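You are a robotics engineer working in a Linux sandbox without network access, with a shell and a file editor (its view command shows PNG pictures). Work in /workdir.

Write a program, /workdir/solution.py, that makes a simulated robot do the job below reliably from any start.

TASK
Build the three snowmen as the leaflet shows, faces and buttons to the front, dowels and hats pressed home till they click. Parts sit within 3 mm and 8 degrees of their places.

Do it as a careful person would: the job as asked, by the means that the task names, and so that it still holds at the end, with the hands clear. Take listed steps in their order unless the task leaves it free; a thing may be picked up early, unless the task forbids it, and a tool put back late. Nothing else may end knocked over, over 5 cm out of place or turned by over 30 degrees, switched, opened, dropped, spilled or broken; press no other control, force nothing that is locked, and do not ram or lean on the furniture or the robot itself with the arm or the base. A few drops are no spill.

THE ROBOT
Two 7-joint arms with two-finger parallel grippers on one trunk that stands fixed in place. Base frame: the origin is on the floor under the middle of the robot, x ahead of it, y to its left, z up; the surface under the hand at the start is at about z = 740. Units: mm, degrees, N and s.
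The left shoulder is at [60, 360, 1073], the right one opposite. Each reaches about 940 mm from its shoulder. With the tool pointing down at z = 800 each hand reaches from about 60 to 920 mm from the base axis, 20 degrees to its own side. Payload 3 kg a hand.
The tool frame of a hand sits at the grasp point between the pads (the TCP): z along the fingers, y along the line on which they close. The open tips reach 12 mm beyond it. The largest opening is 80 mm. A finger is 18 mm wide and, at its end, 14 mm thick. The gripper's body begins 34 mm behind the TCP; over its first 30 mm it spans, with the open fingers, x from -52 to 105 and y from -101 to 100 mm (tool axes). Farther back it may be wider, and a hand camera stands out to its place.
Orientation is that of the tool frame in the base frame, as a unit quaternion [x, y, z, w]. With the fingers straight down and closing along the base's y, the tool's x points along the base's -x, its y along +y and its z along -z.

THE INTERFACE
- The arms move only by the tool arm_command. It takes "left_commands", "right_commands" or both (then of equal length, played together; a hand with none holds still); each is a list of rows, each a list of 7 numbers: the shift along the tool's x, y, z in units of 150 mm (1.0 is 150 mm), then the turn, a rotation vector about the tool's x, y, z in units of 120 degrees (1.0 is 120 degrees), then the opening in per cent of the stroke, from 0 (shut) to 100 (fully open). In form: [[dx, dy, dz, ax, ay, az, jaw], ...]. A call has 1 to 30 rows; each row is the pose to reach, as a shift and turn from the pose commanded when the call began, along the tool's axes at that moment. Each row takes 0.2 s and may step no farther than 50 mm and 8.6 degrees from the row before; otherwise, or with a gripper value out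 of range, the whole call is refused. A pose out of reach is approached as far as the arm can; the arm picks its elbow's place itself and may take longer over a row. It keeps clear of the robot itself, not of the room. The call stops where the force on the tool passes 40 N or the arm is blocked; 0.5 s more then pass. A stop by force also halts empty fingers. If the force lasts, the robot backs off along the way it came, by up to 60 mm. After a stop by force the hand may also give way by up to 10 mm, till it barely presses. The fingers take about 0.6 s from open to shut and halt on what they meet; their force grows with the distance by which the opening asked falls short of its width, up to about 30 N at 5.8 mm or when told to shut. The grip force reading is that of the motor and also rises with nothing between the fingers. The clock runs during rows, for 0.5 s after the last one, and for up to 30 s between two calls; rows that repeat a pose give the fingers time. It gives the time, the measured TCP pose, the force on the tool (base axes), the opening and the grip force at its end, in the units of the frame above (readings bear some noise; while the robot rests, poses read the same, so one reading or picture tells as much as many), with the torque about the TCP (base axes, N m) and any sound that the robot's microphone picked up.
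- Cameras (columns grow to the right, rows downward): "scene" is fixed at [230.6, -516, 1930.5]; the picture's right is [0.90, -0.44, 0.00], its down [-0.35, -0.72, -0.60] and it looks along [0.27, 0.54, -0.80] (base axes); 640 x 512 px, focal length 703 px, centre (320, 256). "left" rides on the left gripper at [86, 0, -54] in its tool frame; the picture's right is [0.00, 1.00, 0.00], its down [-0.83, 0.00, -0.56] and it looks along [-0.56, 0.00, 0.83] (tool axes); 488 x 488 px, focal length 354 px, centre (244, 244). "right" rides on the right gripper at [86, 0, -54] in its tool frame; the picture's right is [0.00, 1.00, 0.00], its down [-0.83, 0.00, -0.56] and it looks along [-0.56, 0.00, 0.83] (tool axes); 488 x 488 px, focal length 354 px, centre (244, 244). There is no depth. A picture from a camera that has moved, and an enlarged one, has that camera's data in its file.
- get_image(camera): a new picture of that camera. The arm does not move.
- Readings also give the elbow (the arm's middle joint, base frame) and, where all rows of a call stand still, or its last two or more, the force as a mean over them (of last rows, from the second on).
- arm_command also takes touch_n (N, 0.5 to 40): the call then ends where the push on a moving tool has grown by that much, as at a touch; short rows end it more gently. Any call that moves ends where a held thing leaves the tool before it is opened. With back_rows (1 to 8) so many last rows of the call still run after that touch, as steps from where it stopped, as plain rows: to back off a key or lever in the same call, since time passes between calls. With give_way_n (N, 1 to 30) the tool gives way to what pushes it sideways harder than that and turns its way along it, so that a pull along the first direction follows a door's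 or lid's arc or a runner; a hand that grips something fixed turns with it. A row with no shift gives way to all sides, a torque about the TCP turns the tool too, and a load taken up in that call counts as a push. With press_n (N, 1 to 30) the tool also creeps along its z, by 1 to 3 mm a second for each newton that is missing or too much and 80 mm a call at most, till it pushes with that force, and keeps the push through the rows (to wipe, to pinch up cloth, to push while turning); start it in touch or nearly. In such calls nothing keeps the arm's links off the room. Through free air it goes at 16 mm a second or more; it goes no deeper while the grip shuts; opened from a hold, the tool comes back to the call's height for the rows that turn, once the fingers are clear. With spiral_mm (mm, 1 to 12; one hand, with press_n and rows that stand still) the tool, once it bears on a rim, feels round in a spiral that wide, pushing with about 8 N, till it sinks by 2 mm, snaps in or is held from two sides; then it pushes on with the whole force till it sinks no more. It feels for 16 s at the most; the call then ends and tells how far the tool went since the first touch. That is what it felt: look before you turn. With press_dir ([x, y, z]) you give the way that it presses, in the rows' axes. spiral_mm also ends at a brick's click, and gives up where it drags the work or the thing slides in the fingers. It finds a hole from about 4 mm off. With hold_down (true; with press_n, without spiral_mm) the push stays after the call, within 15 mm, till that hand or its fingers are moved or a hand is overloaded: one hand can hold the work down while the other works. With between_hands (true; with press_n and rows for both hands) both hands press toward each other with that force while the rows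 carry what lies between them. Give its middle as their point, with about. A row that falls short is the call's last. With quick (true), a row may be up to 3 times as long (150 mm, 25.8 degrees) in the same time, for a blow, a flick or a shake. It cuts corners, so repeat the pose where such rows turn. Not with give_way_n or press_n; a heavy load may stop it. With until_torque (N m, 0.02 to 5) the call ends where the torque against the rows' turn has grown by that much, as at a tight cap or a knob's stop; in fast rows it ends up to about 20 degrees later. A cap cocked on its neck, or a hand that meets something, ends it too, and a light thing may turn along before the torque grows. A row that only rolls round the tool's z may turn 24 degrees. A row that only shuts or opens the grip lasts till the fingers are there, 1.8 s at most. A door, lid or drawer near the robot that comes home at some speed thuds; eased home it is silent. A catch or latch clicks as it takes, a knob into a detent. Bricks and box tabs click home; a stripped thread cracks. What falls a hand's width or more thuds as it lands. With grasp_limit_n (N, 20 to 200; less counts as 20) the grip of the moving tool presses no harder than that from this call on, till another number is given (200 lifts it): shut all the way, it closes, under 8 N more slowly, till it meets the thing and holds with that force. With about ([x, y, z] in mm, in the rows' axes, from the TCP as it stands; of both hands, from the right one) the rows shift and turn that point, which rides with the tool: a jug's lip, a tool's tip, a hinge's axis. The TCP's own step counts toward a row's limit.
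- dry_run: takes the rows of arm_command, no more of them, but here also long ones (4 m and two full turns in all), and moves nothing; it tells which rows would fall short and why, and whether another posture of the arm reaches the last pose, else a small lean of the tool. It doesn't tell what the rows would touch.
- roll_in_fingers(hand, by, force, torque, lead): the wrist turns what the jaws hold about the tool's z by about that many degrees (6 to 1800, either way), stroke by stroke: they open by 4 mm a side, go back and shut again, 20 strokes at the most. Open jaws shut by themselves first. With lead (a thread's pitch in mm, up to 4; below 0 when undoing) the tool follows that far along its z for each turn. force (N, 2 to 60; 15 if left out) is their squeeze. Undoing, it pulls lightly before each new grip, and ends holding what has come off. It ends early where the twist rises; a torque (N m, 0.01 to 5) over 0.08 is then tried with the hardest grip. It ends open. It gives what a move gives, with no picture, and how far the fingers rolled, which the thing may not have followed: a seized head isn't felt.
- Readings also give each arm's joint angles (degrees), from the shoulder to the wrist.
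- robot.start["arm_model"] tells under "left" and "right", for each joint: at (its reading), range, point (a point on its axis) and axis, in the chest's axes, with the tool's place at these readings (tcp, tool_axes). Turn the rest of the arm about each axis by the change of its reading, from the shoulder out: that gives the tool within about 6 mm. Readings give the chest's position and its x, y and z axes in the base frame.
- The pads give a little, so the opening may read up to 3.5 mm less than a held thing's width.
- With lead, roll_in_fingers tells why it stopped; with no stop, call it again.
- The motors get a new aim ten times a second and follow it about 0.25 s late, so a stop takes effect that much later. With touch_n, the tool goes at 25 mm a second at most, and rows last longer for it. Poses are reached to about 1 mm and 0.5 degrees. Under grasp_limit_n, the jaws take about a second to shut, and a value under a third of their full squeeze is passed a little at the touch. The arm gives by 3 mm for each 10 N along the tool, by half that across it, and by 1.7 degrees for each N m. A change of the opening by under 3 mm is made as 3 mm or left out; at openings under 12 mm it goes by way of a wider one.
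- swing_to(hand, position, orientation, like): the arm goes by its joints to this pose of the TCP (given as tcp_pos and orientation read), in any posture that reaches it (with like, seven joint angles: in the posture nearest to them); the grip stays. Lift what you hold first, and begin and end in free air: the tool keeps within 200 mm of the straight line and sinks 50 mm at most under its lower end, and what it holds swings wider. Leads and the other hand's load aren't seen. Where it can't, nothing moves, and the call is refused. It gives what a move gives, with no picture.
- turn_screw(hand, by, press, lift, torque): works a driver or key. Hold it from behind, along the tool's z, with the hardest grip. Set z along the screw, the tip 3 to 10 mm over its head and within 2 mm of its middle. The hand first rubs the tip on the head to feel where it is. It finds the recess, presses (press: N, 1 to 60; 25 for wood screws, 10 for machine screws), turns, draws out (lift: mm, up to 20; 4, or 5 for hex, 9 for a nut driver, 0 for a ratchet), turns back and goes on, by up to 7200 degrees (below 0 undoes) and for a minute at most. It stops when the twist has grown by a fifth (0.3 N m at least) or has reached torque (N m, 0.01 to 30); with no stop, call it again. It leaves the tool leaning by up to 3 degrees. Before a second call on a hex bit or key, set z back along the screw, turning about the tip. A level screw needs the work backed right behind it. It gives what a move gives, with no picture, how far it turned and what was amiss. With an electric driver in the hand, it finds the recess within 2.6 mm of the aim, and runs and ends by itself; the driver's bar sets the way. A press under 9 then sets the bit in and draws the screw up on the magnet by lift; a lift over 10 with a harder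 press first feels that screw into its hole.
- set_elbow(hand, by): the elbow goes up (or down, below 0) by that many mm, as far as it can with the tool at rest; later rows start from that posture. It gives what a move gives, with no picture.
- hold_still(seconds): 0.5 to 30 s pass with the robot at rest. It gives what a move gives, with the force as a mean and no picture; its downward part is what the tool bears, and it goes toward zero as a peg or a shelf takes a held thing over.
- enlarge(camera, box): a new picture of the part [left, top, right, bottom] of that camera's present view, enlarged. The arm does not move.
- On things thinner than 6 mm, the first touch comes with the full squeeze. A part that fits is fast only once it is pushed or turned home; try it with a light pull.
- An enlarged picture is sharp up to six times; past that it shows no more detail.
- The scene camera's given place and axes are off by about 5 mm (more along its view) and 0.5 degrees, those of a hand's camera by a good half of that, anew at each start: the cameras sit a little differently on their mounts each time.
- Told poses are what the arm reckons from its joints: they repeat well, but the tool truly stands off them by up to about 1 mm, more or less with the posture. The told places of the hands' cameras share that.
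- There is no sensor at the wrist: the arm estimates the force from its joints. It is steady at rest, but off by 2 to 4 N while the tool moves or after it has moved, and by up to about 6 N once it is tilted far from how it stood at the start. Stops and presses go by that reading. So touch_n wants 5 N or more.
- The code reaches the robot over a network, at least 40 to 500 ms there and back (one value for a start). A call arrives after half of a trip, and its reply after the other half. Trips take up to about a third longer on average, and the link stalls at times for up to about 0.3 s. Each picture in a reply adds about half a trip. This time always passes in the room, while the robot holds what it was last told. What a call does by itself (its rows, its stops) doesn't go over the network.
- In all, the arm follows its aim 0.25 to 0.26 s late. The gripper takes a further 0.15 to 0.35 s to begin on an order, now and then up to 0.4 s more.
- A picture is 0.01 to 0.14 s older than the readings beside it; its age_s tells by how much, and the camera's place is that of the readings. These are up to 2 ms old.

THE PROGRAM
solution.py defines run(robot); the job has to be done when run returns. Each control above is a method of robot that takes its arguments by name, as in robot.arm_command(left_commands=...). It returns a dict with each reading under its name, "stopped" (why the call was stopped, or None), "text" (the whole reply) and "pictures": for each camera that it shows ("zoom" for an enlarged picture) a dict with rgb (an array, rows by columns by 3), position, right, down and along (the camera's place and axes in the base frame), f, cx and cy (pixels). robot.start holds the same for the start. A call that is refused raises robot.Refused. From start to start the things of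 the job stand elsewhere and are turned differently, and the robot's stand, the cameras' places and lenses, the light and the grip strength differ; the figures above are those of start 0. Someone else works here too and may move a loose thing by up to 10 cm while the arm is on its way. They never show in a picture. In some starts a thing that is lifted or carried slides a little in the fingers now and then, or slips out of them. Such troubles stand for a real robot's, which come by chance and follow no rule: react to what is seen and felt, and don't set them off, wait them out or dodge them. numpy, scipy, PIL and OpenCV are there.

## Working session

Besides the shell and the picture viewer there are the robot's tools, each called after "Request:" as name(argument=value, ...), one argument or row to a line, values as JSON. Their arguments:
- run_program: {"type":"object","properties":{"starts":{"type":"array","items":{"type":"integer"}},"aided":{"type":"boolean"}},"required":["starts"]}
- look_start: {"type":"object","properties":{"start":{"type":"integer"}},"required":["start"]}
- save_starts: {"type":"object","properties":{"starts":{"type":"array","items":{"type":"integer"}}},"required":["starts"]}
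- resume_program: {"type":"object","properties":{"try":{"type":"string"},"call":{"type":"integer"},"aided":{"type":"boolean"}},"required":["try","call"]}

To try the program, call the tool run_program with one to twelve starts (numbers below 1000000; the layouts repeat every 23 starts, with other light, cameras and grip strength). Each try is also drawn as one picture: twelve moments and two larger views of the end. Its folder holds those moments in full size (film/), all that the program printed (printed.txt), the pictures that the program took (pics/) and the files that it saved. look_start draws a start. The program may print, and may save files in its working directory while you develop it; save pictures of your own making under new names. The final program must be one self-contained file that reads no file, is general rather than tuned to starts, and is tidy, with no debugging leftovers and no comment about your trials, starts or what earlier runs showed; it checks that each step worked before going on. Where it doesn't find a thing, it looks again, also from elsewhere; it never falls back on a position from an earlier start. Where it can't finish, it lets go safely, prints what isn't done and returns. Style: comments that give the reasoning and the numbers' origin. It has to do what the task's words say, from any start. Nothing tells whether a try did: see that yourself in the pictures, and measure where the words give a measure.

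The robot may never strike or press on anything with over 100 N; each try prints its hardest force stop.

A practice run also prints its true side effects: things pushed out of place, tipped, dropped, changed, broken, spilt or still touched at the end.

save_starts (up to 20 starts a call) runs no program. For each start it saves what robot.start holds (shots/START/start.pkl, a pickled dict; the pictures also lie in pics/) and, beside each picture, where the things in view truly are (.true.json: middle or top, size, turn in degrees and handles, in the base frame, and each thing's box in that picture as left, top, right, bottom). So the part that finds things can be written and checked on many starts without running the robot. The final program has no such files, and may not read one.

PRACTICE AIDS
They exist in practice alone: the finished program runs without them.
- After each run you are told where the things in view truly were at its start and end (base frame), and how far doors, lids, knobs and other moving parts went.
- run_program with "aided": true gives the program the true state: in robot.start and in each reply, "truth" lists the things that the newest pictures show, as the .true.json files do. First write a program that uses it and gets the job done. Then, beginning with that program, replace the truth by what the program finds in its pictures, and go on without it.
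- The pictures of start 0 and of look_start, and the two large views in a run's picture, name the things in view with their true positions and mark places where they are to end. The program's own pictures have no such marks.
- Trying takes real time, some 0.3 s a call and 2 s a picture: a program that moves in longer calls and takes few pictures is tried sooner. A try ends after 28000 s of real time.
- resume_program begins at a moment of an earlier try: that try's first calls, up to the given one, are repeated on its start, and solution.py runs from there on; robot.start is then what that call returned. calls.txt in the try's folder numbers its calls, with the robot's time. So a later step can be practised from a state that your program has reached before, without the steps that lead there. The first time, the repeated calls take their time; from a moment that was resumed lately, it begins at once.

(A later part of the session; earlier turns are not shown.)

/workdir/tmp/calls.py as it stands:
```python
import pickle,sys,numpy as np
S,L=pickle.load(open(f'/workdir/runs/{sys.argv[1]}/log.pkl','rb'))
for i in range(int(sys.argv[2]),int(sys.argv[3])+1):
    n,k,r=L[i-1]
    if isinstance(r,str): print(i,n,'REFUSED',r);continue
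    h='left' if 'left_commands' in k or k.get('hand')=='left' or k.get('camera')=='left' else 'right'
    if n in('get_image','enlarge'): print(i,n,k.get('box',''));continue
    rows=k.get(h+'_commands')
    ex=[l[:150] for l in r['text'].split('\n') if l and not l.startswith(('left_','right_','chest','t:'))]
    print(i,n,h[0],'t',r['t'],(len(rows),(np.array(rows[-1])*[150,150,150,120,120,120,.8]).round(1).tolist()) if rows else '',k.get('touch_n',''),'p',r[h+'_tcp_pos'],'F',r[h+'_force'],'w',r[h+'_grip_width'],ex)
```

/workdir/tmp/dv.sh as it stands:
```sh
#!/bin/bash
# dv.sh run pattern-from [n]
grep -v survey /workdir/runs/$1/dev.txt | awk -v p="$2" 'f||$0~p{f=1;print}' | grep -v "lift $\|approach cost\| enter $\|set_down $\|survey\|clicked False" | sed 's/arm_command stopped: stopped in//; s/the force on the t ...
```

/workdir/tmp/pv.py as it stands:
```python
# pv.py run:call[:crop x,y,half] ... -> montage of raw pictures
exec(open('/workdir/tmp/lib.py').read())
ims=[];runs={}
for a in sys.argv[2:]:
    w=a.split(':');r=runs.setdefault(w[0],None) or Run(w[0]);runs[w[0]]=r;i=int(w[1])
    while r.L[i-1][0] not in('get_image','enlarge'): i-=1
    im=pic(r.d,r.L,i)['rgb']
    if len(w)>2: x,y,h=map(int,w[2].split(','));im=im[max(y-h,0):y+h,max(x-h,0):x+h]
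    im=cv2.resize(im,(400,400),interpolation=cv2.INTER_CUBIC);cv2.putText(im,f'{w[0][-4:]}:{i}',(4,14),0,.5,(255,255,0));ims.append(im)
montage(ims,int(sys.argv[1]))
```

```bash
cd /workdir && for s in 4 9 18; do echo == $s; tmp/dv.sh 012_start$s "examine" 52; done
```

```text
== 4
[26-26] t41 examine red dowel [ 794.8 -194.6 892. ] tilt 0.1 yaw 90.0 | T [795.0, -194.0, 830.0] 0 -90.0
[26-31] t53 grasp red dowel right on_its_seat cost 3 [90, 30, 0] hold [0.3 0. 3.1] w 6.9/8.0
[35-35] t58 gauge_hold hold [ 0.4 -0.4 3.3] axis [0.502, 0.006, -0.865] w 6.9 tool [105, 30, 0]
[37-37] t59 gauge_hold hold [ 0.4 -0.4 3.3] axis [0.503, 0.006, -0.864] w 6.9 tool [105, 30, 0]
[34-37] t59 sight_guide [650.1 210. 770. ] [0.0, 0.0, 1.0]
 call 40 row 15 (right hand): ['heard: snap']
[40-42] t69 release red dowel [651.2 210.1 893.4] tilt 0.1 yaw 14.8 | T [651.0, 211.0, 832.0] 0 -76.0
[39-42] t69 settle clicked True
[42-57] t96 examine red ball?~ [743.6 544.4 773.3] tilt 0.0 yaw 90.0 | T [744.0, 545.0, 774.0] 0 101.0
[57-62] t108 grasp red ball left on_the_table cost 2 [120, 0, 0] hold [0.5 0. 2.5] w 53.5/55.0
 call 64 swing_to stopped: stopped (left hand): the held thing left the tool; the comma []
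[63-64] t111 approach TROUBLE stopped (left hand): the held thing left the tool; the commanded pose is now the measured one
[63-64] t111 set_down TROUBLE stopped (left hand): the held thing left the tool; the commanded pose is now the measured one
[65-67] t115 release red ball?~ [721.1 468. 884.9] tilt 1.1 yaw 78.4 | T [736.0, 489.0, 774.0] 0 84.0
[67-70] t119 inspect red ball [649.6 210.7 794.5] tilt 180.0 yaw -91.2 | T [736.0, 489.0, 774.0] 0 84.0 high 0.0 it sits 0.0 mm high and 180 degrees turned
[70-73] t127 grasp TROUBLE it is no longer where it was
[73-75] t130 inspect red ball [649.6 210.7 794.5] tilt 0.0 yaw -90.5 | T [736.0, 489.0, 774.0] 0 84.0 high 0.0 None
[75-77] t132 examine red belly [614.3 437.9 769.2] tilt 0.0 yaw -17.0 | T [615.0, 438.0, 769.0] 0 -17.0
[77-82] t143 grasp red belly left on_its_seat cost 7 [-167, 45, 0] hold [0.1 0. 5.9] w 44.2/45.0
[86-86] t147 gauge_hold hold [ 0.4 -0.2 5.7] axis [0.706, 0.004, -0.708] w 43.6 tool [120, 45, 1]
[85-86] t147 sight_guide [650.5 210. 910. ] [0.003, -0.0, 1.0]
[89-91] t158 release red belly [650.2 209.9 837.5] tilt 0.1 yaw -90.2 | T [651.0, 211.0, 789.0] 0 -102.0
[91-93] t161 inspect red belly~ [650.3 210. 839. ] tilt 0.0 yaw 90.0 | T [651.0, 211.0, 789.0] 0 -102.0 high 0.0 it is not on its snowman
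[93-95] t162 inspect red belly~ [649.6 210.7 839. ] tilt 0.0 yaw 90.0 | T [651.0, 211.0, 789.0] 0 -102.0 high 0.0 it is not on its snowman
[95-99] t170 examine green ball [538.4 502.3 770. ] tilt 0.0 yaw 136.0 | T [539.0, 503.0, 770.0] 0 137.0
[128-133] t224 examine green belly [825.9 512. 766. ] tilt 0.0 yaw 160.0 | T [826.0, 513.0, 766.0] 0 160.0
[133-136] t229 examine blue ball [882.2 348.5 757.5] tilt 0.0 yaw -74.5 | T [884.0, 348.0, 758.0] 0 -75.0
[136-142] t238 examine red head [776.5 342.2 764.9] tilt 0.0 yaw 105.5 | T [782.0, 344.0, 765.0] 0 105.0
[142-152] t254 examine red ball?~ [735.2 489.1 773. ] tilt 0.0 yaw 90.0 | T [736.0, 489.0, 774.0] 0 84.0
[152-157] t266 examine green head [686.8 352.5 763. ] tilt 0.0 yaw 61.5 | T [693.0, 350.0, 763.0] 0 62.0
[157-160] t273 examine blue belly [709.3 420.7 763.3] tilt 0.0 yaw -52.5 | T [710.0, 421.0, 764.0] 0 -52.0
[160-162] t278 examine blue head [581.7 361. 761.1] tilt 0.0 yaw -168.5 | T [581.0, 367.0, 761.0] 0 -168.0
[162-167] t290 grasp red ball left on_the_table cost 3 [70, 0, 0] hold [-0.2 0. 3.5] w 52.8/55.0
[171-171] t295 gauge_hold hold [1.8 0.1 8.9] axis [-0.0, -0.003, -1.0] w 52.5 tool [10, 0, 0]
 call 172 row 2 (left hand): []
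[172-174] t301 release red ball?~ [469.1 183.9 764.5] tilt 0.2 yaw 29.8 | T [468.0, 183.0, 765.0] 0 25.0
[207-220] t384 examine red ball?~ [467.6 183.2 764.6] tilt 0.0 yaw 90.0 | T [468.0, 183.0, 765.0] 0 25.0
[220-226] t397 grasp red ball left on_the_table cost 3 [20, 0, 0] hold [-0.4 0. 2.9] w 54.1/55.0
[229-229] t401 gauge_hold hold [ 0.1 -0.2 2.9] axis [0.004, 0.001, -1.0] w 54.1 tool [5, 0, 0]
 call 230 row 2 (left hand): []
[230-232] t408 release red ball?~ [411. 105.2 764.5] tilt 0.0 yaw 75.0 | T [411.0, 105.0, 765.0] 0 10.0
[263-275] t480 examine red ball?~ [410.6 104.4 764.4] tilt 0.0 yaw 90.0 | T [411.0, 105.0, 765.0] 0 10.0
[275-280] t492 grasp red ball left on_the_table cost 4 [80, -12, 0] hold [-0.1 0. 2.7] w 53.5/55.0
[283-283] t495 gauge_hold hold [0.3 0. 2.8] axis [-0.207, -0.004, -0.978] w 53.5 tool [80, -12, 0]
[284-286] t501 release red ball?~ [429.3 104.6 764.5] tilt 0.2 yaw 90.0 | T [430.0, 104.0, 765.0] 0 9.0
[319-332] t577 examine red ball?~ [429.3 104.2 764.7] tilt 0.0 yaw 90.0 | T [430.0, 104.0, 765.0] 0 9.0
[332-337] t590 grasp red ball left on_the_table cost 3 [120, 0, 0] hold [-0.2 0. 2.9] w 53.5/55.0
[340-340] t592 gauge_hold hold [0.4 0. 3.2] axis [-0.004, -0.002, -1.0] w 53.5 tool [120, 0, 0]
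 call 341 row 2 (left hand): []
[341-343] t598 release red ball?~ [431. 103. 764.5] tilt 0.2 yaw 90.0 | T [432.0, 102.0, 765.0] 0 9.0
== 9
[26-28] t46 examine green dowel [ 795.7 -254. 874. ] tilt 0.2 yaw 90.0 | T [795.0, -254.0, 822.0] 0 -90.0 removed
[28-33] t58 grasp green dowel right on_its_seat cost 1 [146, 0, 0] hold [0.2 0. 2.8] w 7.3/8.0
[37-37] t61 gauge_hold hold [-0.2 -0.1 2.2] axis [-0.005, -0.0, -1.0] w 7.3 tool [-165, 0, 0]
[39-39] t63 gauge_hold hold [-0.2 -0.1 2.2] axis [-0.008, 0.001, -1.0] w 7.3 tool [-165, 0, 0]
[36-39] t63 sight_guide [650. 121. 770.] [0.0, 0.0, 1.0]
 call 42 row 14 (right hand): ['heard: snap']
[42-44] t72 release green dowel [651. 122. 876.] tilt 0.2 yaw 104.9 | T [649.0, 121.0, 823.0] 0 -41.0
[41-44] t72 settle clicked True
[44-57] t97 examine green ball [545.6 222. 770.7] tilt 0.0 yaw 44.5 | T [545.0, 224.0, 770.0] 0 46.0
[57-63] t115 grasp green ball left on_its_seat cost 11 [84, 45, 0] hold [-3.1 0. 6.1] w 45.5/47.0
[66-66] t120 gauge_hold hold [-2.3 -1. 6.4] axis [0.708, 0.001, -0.707] w 45.5 tool [-50, 45, 0]
[65-66] t120 sight_guide [650.1 120.9 892. ] [0.001, -0.001, 1.0]
 call 69 row 24 (left hand): []
[69-71] t135 release green ball [650.4 120.9 791.6] tilt 0.2 yaw -90.0 | T [649.0, 121.0, 790.0] 0 -89.0
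[71-74] t139 inspect green ball [649. 120.9 789.2] tilt 0.0 yaw -88.5 | T [649.0, 121.0, 790.0] 0 -89.0 high -1.7 None
[74-81] t151 examine blue ball [780.6 343.6 767.3] tilt 0.0 yaw 54.5 | T [781.0, 343.0, 767.0] 0 54.0
[81-89] t164 examine green belly [829. 539.6 765.1] tilt 0.0 yaw 50.5 | T [830.0, 539.0, 766.0] 0 50.0
[89-96] t176 grasp green belly left on_its_seat cost 7 [0, 45, 0] hold [-0.3 0. 5.9] w 36.6/38.0
[100-100] t182 gauge_hold hold [-0.1 -1. 5.7] axis [0.707, -0.001, -0.707] w 36.6 tool [-140, 45, 0]
[99-100] t182 sight_guide [647.3 121.3 892. ] [-0.019, 0.003, 1.0]
 call 103 row 16 (left hand): []
 call 104 row 2 (left hand): []
[104-106] t196 release green belly [649.1 121.4 830.6] tilt 1.2 yaw -89.8 | T [647.0, 121.0, 828.0] 0 -92.0
[106-108] t199 inspect green belly [648.2 122.1 829.6] tilt 0.0 yaw -91.5 | T [647.0, 121.0, 828.0] 0 -92.0 high 0.8 None
[108-110] t201 examine green scarf [795.4 56.9 760. ] tilt 0.0 yaw 90.0 | T [795.0, 56.0, 760.0] 0 -90.0 removed
[110-115] t212 grasp green scarf left on_its_seat cost 9 [-89, 30, 0] hold [-5. 0. 9.2] w 26.1/31.6
[119-119] t216 gauge_hold hold [-6.9 -1.1 10.3] axis [0.532, 0.008, -0.847] w 26.1 tool [-120, 30, 0]
[118-119] t216 sight_guide [646.8 121.5 891.9] [-0.022, 0.004, 1.0]
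 call 122 row 9 (left hand): []
[123-125] t229 release green scarf [648.4 122.6 847.2] tilt 1.4 yaw 150.2 | T [646.0, 121.0, 850.0] 1 -121.0
[125-127] t231 inspect green scarf [647.6 121.6 849.1] tilt 1.3 yaw 150.0 | T [646.0, 121.0, 850.0] 1 -121.0 high -0.6 None
[127-137] t244 examine blue belly [782.2 407.2 763.2] tilt 0.0 yaw 86.0 | T [783.0, 407.0, 764.0] 0 85.0
[137-150] t263 examine blue belly?~ [796.8 610.3 753.3] tilt 0.0 yaw 90.0 | T [783.0, 407.0, 764.0] 0 85.0
[150-153] t266 examine blue head [565.5 496.8 761.1] tilt 0.0 yaw -52.0 | T [563.0, 494.0, 761.0] 0 -53.0
[153-157] t272 examine green head?~ [ 652.7 -218.4 761.6] tilt 0.0 yaw 90.0 | T [792.0, 612.0, 754.0] 0 -127.0 removed
[157-161] t277 examine blue head?~ [ 892.7 -168.9 752.5] tilt 0.0 yaw 90.0 | T [563.0, 494.0, 761.0] 0 -53.0 removed
 call 170 row 1 (left hand): []
[163-172] t296 grasp TROUBLE the hand met something
[172-174] t299 inspect green head~ [650. 121.4 867.4] tilt 0.0 yaw 90.0 | T [792.0, 612.0, 754.0] 0 -127.0 high 0.0 it is not on its snowman
[174-186] t314 examine blue belly?~ [796.3 609.8 753.5] tilt 0.0 yaw 90.0 | T [783.0, 407.0, 764.0] 0 85.0
[186-193] t328 grasp blue belly left on_the_table cost 8 [-90, -12, 0] hold [-0.1 0. 5.5] w 30.0/32.0
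[197-197] t334 gauge_hold hold [-0. -1. 5.6] axis [-0.208, -0.003, -0.978] w 30.0 tool [-90, -12, 0]
[198-200] t340 release blue belly?~ [489.2 364.6 754.3] tilt 0.2 yaw 90.1 | T [783.0, 407.0, 764.0] 0 85.0
[200-206] t351 examine green head [488.5 364. 755. ] tilt 0.0 yaw -129.5 | T [484.0, 368.0, 754.0] 0 -130.0
[206-211] t364 grasp green head left on_its_seat cost 6 [120, 0, 0] hold [0.1 0. 3.1] w 30.0/31.0
[214-214] t367 gauge_hold hold [ 5.8 -0.4 -1.8] axis [-0.001, -0.002, -1.0] w 30.0 tool [159, 0, 0]
[213-214] t367 sight_guide [644.8 119.6 891.9] [-0.038, -0.01, 0.999]
 call 216 row 21 (left hand): []
[219-219] t376 gauge_hold hold [-5.5 -0.4 8.6] axis [-0.001, -0.002, -1.0] w 29.7 tool [160, 0, 0]
[218-219] t376 sight_guide [646.3 120. 892. ] [-0.026, -0.007, 1.0]
 call 222 row 3 (left hand): []
[223-225] t387 release green head [646.4 119.9 862. ] tilt 1.7 yaw -90.0 | T [502.0, 236.0, 755.0] 41 -60.0
== 18
[26-28] t45 examine blue dowel [745.7 -84.5 857. ] tilt 0.6 yaw 90.0 removed
[28-33] t57 grasp blue dowel right on_its_seat cost 1 [125, 6, 0] hold [-0.1 0. 2.8] w 7.2/8.0
[36-36] t59 gauge_hold hold [-0.3 -0.2 2.4] axis [0.078, -0.003, -0.997] w 7.2 tool [150, 6, 0]
[38-38] t60 gauge_hold hold [-0.3 -0.2 2.4] axis [0.088, 0.004, -0.996] w 7.2 tool [150, 5, 0]
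[35-38] t60 sight_guide [599.8 87.4 770. ] [0.0, 0.0, 1.0]
 call 41 row 13 (right hand): ['heard: snap']
[41-43] t70 release blue dowel [600.9 87.8 858.9] tilt 0.3 yaw 59.8
[40-43] t70 settle clicked True
[43-46] t78 examine blue ball [650.3 441.7 766.5] tilt 0.0 yaw 74.5 | T [650.0, 442.0, 767.0] 0 74.0
[46-52] t94 grasp blue ball left on_its_seat cost 12 [155, 39, 0] hold [-0. 0. 6.1] w 37.7/39.0
[55-55] t99 gauge_hold hold [ 0.4 -0.1 5.7] axis [0.63, -0.001, -0.777] w 37.7 tool [-10, 39, 0]
[54-55] t99 sight_guide [598.1 89.1 875. ] [-0.015, 0.014, 1.0]
[58-60] t115 release blue ball [599.8 88.4 787.2] tilt 1.2 yaw -90.2 | T [600.0, 88.0, 787.0] 0 -90.0
[60-62] t118 inspect blue ball [599. 88.6 787.2] tilt 0.0 yaw -90.0 | T [600.0, 88.0, 787.0] 0 -90.0 high -0.2 None
[62-68] t127 examine green head [649.6 357.4 762.8] tilt 0.0 yaw 50.0 | T [654.0, 353.0, 763.0] 0 50.0
[68-79] t141 examine blue belly?~ [727.8 649.8 754.2] tilt 0.0 yaw 90.0 | T [728.0, 650.0, 755.0] 0 102.0
[79-87] t154 examine red head [726. 463.8 765. ] tilt 0.0 yaw 169.5 | T [727.0, 469.0, 765.0] 0 169.0
[87-93] t168 grasp blue belly left on_the_table cost 9 [-110, -12, 0] hold [0.4 0. 5.9] w 31.2/32.0
[97-97] t174 gauge_hold hold [ 0.8 -0. 5.7] axis [-0.086, -0.007, -0.996] w 31.2 tool [-155, -12, 0]
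 call 98 row 2 (left hand): []
[98-100] t180 release blue belly?~ [419.8 94.4 754.3] tilt 0.2 yaw 45.3 | T [419.0, 94.0, 755.0] 0 58.0
[100-109] t195 examine blue belly [418.9 93.8 754.5] tilt 0.0 yaw 58.0 | T [419.0, 94.0, 755.0] 0 58.0
[109-115] t210 grasp blue belly left on_its_seat cost 12 [148, 45, 0] hold [-4. 0. 6.] w 31.2/32.0
[118-118] t214 gauge_hold hold [-3.8 0. 5.4] axis [0.708, 0.001, -0.707] w 31.2 tool [0, 45, 0]
[117-118] t214 sight_guide [599.2 89.1 875. ] [-0.007, 0.014, 1.0]
[121-123] t229 release blue belly [599.5 88.8 818.8] tilt 0.8 yaw -89.9 | T [599.0, 88.0, 819.0] 0 -90.0
[123-125] t232 inspect blue belly [599.1 88.8 819.1] tilt 0.0 yaw -90.0 | T [599.0, 88.0, 819.0] 0 -90.0 high 0.1 None
[125-128] t236 examine blue scarf [745.2 246.3 760. ] tilt 0.0 yaw 90.0 | T [745.0, 246.0, 760.0] 0 -90.0 removed
 call 133 row 1 (left hand): the held thing left the tool; []
[128-135] t250 grasp TROUBLE the fingers did not close on it
[135-137] t252 examine blue scarf [745. 245.7 760. ] tilt 0.0 yaw 90.0 | T [745.0, 246.0, 760.0] 0 -87.0 removed
 call 142 row 1 (left hand): the held thing left the tool; []
[137-144] t266 grasp TROUBLE the fingers did not close on it
[144-146] t267 examine blue scarf [745. 246. 760.] tilt 0.0 yaw 90.0 | T [745.0, 245.0, 760.0] 0 -82.0 removed
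 call 151 row 1 (left hand): the held thing left the tool; []
[146-153] t282 grasp TROUBLE the fingers did not close on it
[153-155] t283 examine blue scarf [744.5 244.9 760. ] tilt 0.0 yaw 90.0 | T [745.0, 246.0, 760.0] 0 -80.0 removed
[155-160] t296 grasp blue scarf left on_its_seat cost 5 [-104, 12, 0] hold [-0. 0. 8.5] w 22.1/28.0
[163-163] t298 gauge_hold hold [-1.9 0.1 9.4] axis [0.212, -0.023, -0.977] w 22.1 tool [-135, 12, 0]
[162-163] t298 sight_guide [599.2 89.3 875. ] [-0.006, 0.014, 1.0]
 call 166 row 3 (left hand): []
 call 167 row 4 (left hand): []
[167-169] t311 release blue scarf [600. 89.7 873. ] tilt 0.8 yaw 135.0 | T [599.0, 87.0, 872.0] 21 -104.0
[169-171] t313 inspect blue scarf [599.5 88.7 837.2] tilt 0.9 yaw 134.8 | T [599.0, 87.0, 872.0] 21 -104.0 high 0.0 it is not on its snowman
[171-173] t314 inspect blue scarf [600. 87.6 837.2] tilt 0.0 yaw -90.1 | T [599.0, 87.0, 872.0] 21 -104.0 high 0.0 it is not on its snowman
[177-179] t323 examine blue scarf [582.3 118.9 784. ] tilt 92.9 yaw 121.3 | T [599.0, 87.0, 872.0] 21 -104.0 removed
```

```bash
cd /workdir && python3 tmp/calls.py 012_start18 130 168 | cut -c1-260; python3 tmp/calls.py 012_start2 99 111 | cut -c1-220;python3 tmp/calls.py 012_start0 101 113 | cut -c1-220
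```

```text
130 get_image 
131 arm_command l t 243.6 (2, [-0.4, -0.3, -0.1, -0.0, 0.0, -0.0, 40.0])  p [745.7, 247.2, 823.4] F [-1.7, 2.3, 0.3] w 40.1 ["left joints allow a turn about the tool's z of: [300.0, -70.0]"]
132 arm_command l t 246.5 (2, [-11.4, 0.0, 53.8, 0.0, 0.0, 0.0, 40.0]) 8 p [745.5, 247.5, 768.2] F [-1.9, 1.8, -0.1] w 40.1 ["left joints allow a turn about the tool's z of: [300.0, -70.0]"]
133 arm_command l t 247.8 (1, [0.0, 0.0, 0.0, 0.0, 0.0, 0.0, 21.0])  p [745.5, 247.3, 768.2] F [-2.0, 1.8, -0.4] w 18.2 ["left joints allow a turn about the tool's z of: [300.0, -70.0]", 'stopped in row 1 (left hand): the held thing left the tool; the commande
134 arm_command l t 248.8 (1, [0.0, 0.0, 0.0, 0.0, 0.0, 0.0, 40.0])  p [745.5, 247.3, 768.2] F [-1.9, 1.9, -0.1] w 39.8 ["left joints allow a turn about the tool's z of: [300.0, -70.0]"]
135 arm_command l t 250.4 (3, [11.3, -0.4, -54.0, -0.0, 0.0, 0.1, 80.0])  p [745.8, 247.2, 823.3] F [-1.9, 2.0, 0.3] w 79.7 ["left joints allow a turn about the tool's z of: [300.0, -70.0]"]
136 swing_to l t 251.9   p [736.7, 232.9, 845.2] F [-1.2, 0.0, -1.4] w 79.7 []
137 get_image 
138 swing_to l t 256.6   p [745.5, 247.5, 823.6] F [-1.6, 0.7, 0.9] w 79.7 []
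139 get_image 
140 arm_command l t 258.7 (2, [-0.3, 0.1, -0.1, -0.0, 0.0, -0.0, 40.0])  p [745.6, 247.7, 823.4] F [-1.6, 1.1, 0.5] w 39.8 ["left joints allow a turn about the tool's z of: [310.0, -60.0]"]
141 arm_command l t 261.5 (2, [-11.4, 0.0, 53.8, 0.0, 0.0, 0.0, 40.0]) 8 p [745.6, 248.2, 768.5] F [-1.9, 0.6, 1.0] w 39.8 ["left joints allow a turn about the tool's z of: [310.0, -70.0]"]
142 arm_command l t 262.9 (1, [0.0, 0.0, 0.0, 0.0, 0.0, 0.0, 21.0])  p [745.8, 248.3, 768.2] F [-0.5, 0.3, 0.5] w 20.4 ["left joints allow a turn about the tool's z of: [310.0, -70.0]", 'stopped in row 1 (left hand): the held thing left the tool; the commanded
143 arm_command l t 264.1 (1, [0.0, 0.0, 0.0, 0.0, 0.0, 0.0, 40.0])  p [745.8, 248.4, 768.2] F [-2.0, 0.3, 0.3] w 40.3 ["left joints allow a turn about the tool's z of: [310.0, -70.0]"]
144 arm_command l t 265.7 (3, [12.3, 0.0, -53.8, 0.1, -0.1, 0.1, 80.0])  p [745.8, 247.3, 823.7] F [-0.1, 1.7, 1.3] w 79.9 ["left joints allow a turn about the tool's z of: [310.0, -60.0]"]
145 swing_to l t 267.1   p [737.7, 233.3, 845.2] F [-0.1, 1.8, -0.7] w 79.9 []
146 get_image 
147 swing_to l t 272.4   p [745.1, 245.7, 823.5] F [-3.5, -0.3, -1.2] w 79.9 []
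148 get_image 
149 arm_command l t 274.4 (2, [0.0, 0.1, 0.0, -0.0, 0.0, -0.0, 40.0])  p [744.8, 247.1, 823.1] F [-2.9, -0.3, -1.4] w 40.1 ["left joints allow a turn about the tool's z of: [310.0, -60.0]"]
150 arm_command l t 277.2 (2, [-11.4, 0.0, 53.8, 0.0, 0.0, 0.0, 40.0]) 8 p [744.8, 247.0, 767.9] F [-1.1, 2.2, -0.4] w 40.1 ["left joints allow a turn about the tool's z of: [310.0, -60.0]"]
151 arm_command l t 278.7 (1, [0.0, 0.0, 0.0, 0.0, 0.0, 0.0, 21.0])  p [745.2, 247.0, 767.9] F [-1.0, 2.4, -0.5] w 18.7 ["left joints allow a turn about the tool's z of: [310.0, -60.0]", 'stopped in row 1 (left hand): the held thing left the tool; the commande
152 arm_command l t 279.9 (1, [0.0, 0.0, 0.0, 0.0, 0.0, 0.0, 40.0])  p [745.3, 247.1, 767.9] F [-1.2, 2.2, -0.5] w 39.6 ["left joints allow a turn about the tool's z of: [310.0, -60.0]"]
153 arm_command l t 281.5 (3, [11.8, -0.1, -54.2, -0.1, 0.2, 0.1, 80.0])  p [745.5, 246.9, 823.4] F [-1.0, 3.0, -0.5] w 79.7 ["left joints allow a turn about the tool's z of: [310.0, -60.0]"]
154 swing_to l t 283.0   p [724.2, 210.8, 876.3] F [-0.4, 0.8, -0.5] w 79.7 []
155 get_image 
156 swing_to l t 288.6   p [744.6, 246.4, 823.4] F [-2.0, 1.9, -0.4] w 79.7 []
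157 get_image 
158 arm_command l t 290.8 (2, [-0.1, -0.2, -0.0, -0.0, 0.0, 0.0, 40.0])  p [745.3, 247.5, 823.2] F [-2.4, 2.2, -0.3] w 39.6 ["left joints allow a turn about the tool's z of: [320.0, -60.0]"]
159 arm_command l t 293.6 (2, [-11.4, 0.0, 53.8, 0.0, 0.0, 0.0, 40.0]) 8 p [744.5, 247.1, 767.9] F [-0.2, 1.1, -0.2] w 39.6 ["left joints allow a turn about the tool's z of: [320.0, -60.0]"]
160 arm_command l t 295.5 (1, [0.0, 0.0, 0.0, 0.0, 0.0, 0.0, 21.0])  p [745.1, 247.1, 768.3] F [0.6, 0.9, -0.3] w 22.1 ["left joints allow a turn about the tool's z of: [320.0, -60.0]"]
161 arm_command l t 296.6 (2, [11.4, -0.0, -53.8, 0.0, 0.0, 0.0, 21.0])  p [744.8, 247.0, 822.9] F [-2.2, 0.7, 0.3] w 22.1 ["left joints allow a turn about the tool's z of: [320.0, -60.0]"]
162 swing_to l t 298.2   p [633.6, 121.1, 936.3] F [0.3, 1.6, 0.8] w 22.1 []
163 get_image 
164 arm_command l t 299.4 (2, [45.6, 2.7, 9.7, 2.1, 0.6, 0.5, 21.0])  p [598.4, 90.9, 935.6] F [-2.2, 1.4, 0.6] w 22.1 ["left joints allow a turn about the tool's z of: [310.0, -60.0]"]
165 arm_command l t 305.4 (27, [-11.4, 1.2, 52.5, 0.0, 0.0, 0.0, 21.0]) 7 p [599.7, 90.0, 884.2] F [-1.1, 0.6, 3.4] w 22.1 ["left joints allow a turn about the tool's z of: [310.0, -70.0]"]
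166 arm_command l t 306.6 (8, [-7.9, 0.9, 36.4, 0.0, -0.0, -0.0, 21.0]) 8 p [600.1, 89.5, 883.9] F [0.4, 0.9, 0.3] w 21.8 ["left joints allow a turn about the tool's z of: [310.0, -70.0]", "stopped in row 3 (left hand): the force on the tool changed by as much
167 arm_command l t 307.9 (9, [-8.3, 2.0, 42.3, -0.4, 0.4, 0.2, 21.0]) 16 p [599.9, 90.0, 882.6] F [-1.1, 1.5, 0.7] w 21.8 ["left joints allow a turn about the tool's z of: [310.0, -70.0]", "stopped in row 4 (left hand): the force on the tool changed by as muc
168 arm_command l t 309.0 (1, [0.0, 0.0, 0.0, 0.0, 0.0, 0.0, 40.0])  p [599.6, 90.0, 882.8] F [-0.7, 1.4, 0.8] w 39.8 ["left joints allow a turn about the tool's z of: [310.0, -70.0]"]
99 get_image 
100 arm_command l t 201.0 (2, [-0.4, 0.2, -0.2, -0.0, -0.0, -0.0, 43.6])  p [745.7, 106.4, 825.2] F [-0.4, -0.7, 1.2] w 43.9 ["left joints allow a turn about the tool's z of: [320.0, -50.0]"]
101 arm_command l t 204.0 (2, [-27.5, -0.0, 47.6, 0.0, 0.0, 0.0, 43.6]) 8 p [745.5, 106.1, 770.8] F [-0.5, -0.7, 1.6] w 43.9 ["left joints allow a turn about the tool's z of: [320.0, -50.0]"]
102 arm_command l t 205.4 (1, [0.0, 0.0, 0.0, 0.0, 0.0, 0.0, 24.6])  p [745.2, 106.2, 770.7] F [-1.5, -0.6, 1.3] w 26.4 ["left joints allow a turn about the tool's z of: [320.0, -50.0]"]
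103 arm_command l t 206.7 (2, [27.5, 0.0, -47.6, 0.0, 0.0, 0.0, 24.6])  p [745.0, 106.6, 824.2] F [0.6, -1.5, 1.2] w 26.4 ["left joints allow a turn about the tool's z of: [320.0, -50.0]"]
104 swing_to l t 208.6   p [632.2, 205.6, 938.6] F [-0.6, 0.3, -0.7] w 26.4 []
105 get_image 
106 arm_command l t 210.4 (2, [41.6, 3.9, 24.1, 0.6, -1.9, 0.1, 24.6])  p [596.2, 174.3, 938.3] F [-0.5, -0.6, 0.2] w 26.4 ["left joints allow a turn about the tool's z of: [300.0, -80.0]"]
107 arm_command l t 215.0 (19, [-17.7, -0.3, 33.6, 0.0, 0.0, 0.0, 24.6]) 7 p [597.0, 173.0, 901.9] F [-0.7, -0.6, 3.3] w 26.4 ["left joints allow a turn about the tool's z of: [300.0, -80.0]"]
108 arm_command l t 216.5 (9, [-19.5, -0.4, 37.0, -0.0, 0.0, 0.0, 24.6]) 8 p [596.9, 173.5, 895.4] F [-1.3, 0.2, -2.6] w 26.4 ["left joints allow a turn about the tool's z of: [300.0, -80.0]", "stopped in row 4 (left han
109 arm_command l t 219.2 (9, [-18.9, -0.4, 36.5, -0.0, -0.2, -0.1, 24.6]) 16 p [596.9, 172.7, 856.9] F [-0.7, -0.9, 3.3] w 26.4 ["left joints allow a turn about the tool's z of: [300.0, -80.0]"]
110 arm_command l t 220.8 (2, [1.2, 0.2, -2.3, 0.0, 0.0, 0.0, 43.6])  p [596.6, 172.8, 858.6] F [-1.6, -0.8, -0.2] w 43.6 ["left joints allow a turn about the tool's z of: [300.0, -80.0]"]
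111 arm_command l t 222.8 (4, [38.5, -0.8, -72.2, 0.0, 0.0, 0.0, 80.0])  p [596.2, 172.5, 940.6] F [-0.2, 0.5, 0.0] w 79.9 ["left joints allow a turn about the tool's z of: [300.0, -80.0]"]
101 swing_to l t 190.4   p [744.0, 174.6, 825.6] F [-1.8, 1.3, 0.6] w 79.5 []
102 get_image 
103 arm_command l t 192.3 (2, [-0.1, 0.1, -0.1, 0.0, -0.0, 0.0, 48.0])  p [744.3, 175.0, 825.3] F [-1.6, 1.6, 0.6] w 47.7 ["left joints allow a turn about the tool's z of: [150.0, -240.0]"]
104 arm_command l t 195.2 (2, [-36.8, 0.0, 40.9, 0.0, 0.0, 0.0, 48.0]) 8 p [744.4, 175.5, 770.1] F [-0.7, 1.9, 4.2] w 47.7 ["left joints allow a turn about the tool's z of: [150.0, -240.0]"]
105 arm_command l t 196.3 (1, [0.0, 0.0, 0.0, 0.0, 0.0, 0.0, 29.0])  p [744.4, 175.5, 770.1] F [-0.7, 1.9, 4.4] w 30.6 ["left joints allow a turn about the tool's z of: [150.0, -240.0]"]
106 arm_command l t 197.3 (2, [36.8, -0.0, -40.9, 0.0, 0.0, 0.0, 29.0])  p [743.6, 175.0, 824.5] F [-0.8, 1.3, 0.8] w 29.9 ["left joints allow a turn about the tool's z of: [150.0, -240.0]"]
107 swing_to l t 199.2   p [587.0, 211.9, 938.4] F [0.0, 2.6, 0.9] w 29.9 []
108 get_image 
109 arm_command l t 200.5 (2, [36.7, -0.5, 32.5, -0.4, -0.2, 0.0, 29.0])  p [599.6, 258.6, 938.3] F [-1.7, 1.0, 1.6] w 29.9 ["left joints allow a turn about the tool's z of: [160.0, -170.0]"]
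110 arm_command l t 203.3 (11, [-13.5, -0.1, 15.2, 0.0, 0.0, 0.0, 29.0]) 7 p [599.5, 259.0, 918.9] F [-2.0, 1.4, 5.0] w 29.9 ["left joints allow a turn about the tool's z of: [160.0, -170.0]"]
111 arm_command l t 206.0 (10, [-30.8, -0.2, 34.7, 0.0, 0.0, 0.0, 29.0]) 8 p [599.4, 259.3, 872.1] F [-1.1, 0.8, 4.3] w 29.8 ["left joints allow a turn about the tool's z of: [160.0, -230.0]"]
112 arm_command l t 207.4 (2, [0.2, -0.2, -0.4, 0.0, 0.0, 0.0, 48.0])  p [599.4, 259.4, 872.1] F [-1.2, 0.7, 4.3] w 47.7 ["left joints allow a turn about the tool's z of: [160.0, -230.0]"]
113 arm_command l t 209.3 (4, [44.0, 0.4, -49.3, 0.0, 0.0, 0.0, 80.0])  p [599.5, 259.3, 938.2] F [-0.8, 3.3, 0.1] w 79.7 ["left joints allow a turn about the tool's z of: [160.0, -170.0]"]
```

```bash
cd /workdir && python3 tmp/pv.py 3 012_start18:127 012_start18:163:244,340,70 012_start18:171 012_start0:108:244,340,70 012_start2:105:244,340,70 012_start3:91:244,340,70
```

```text
(no output)
```

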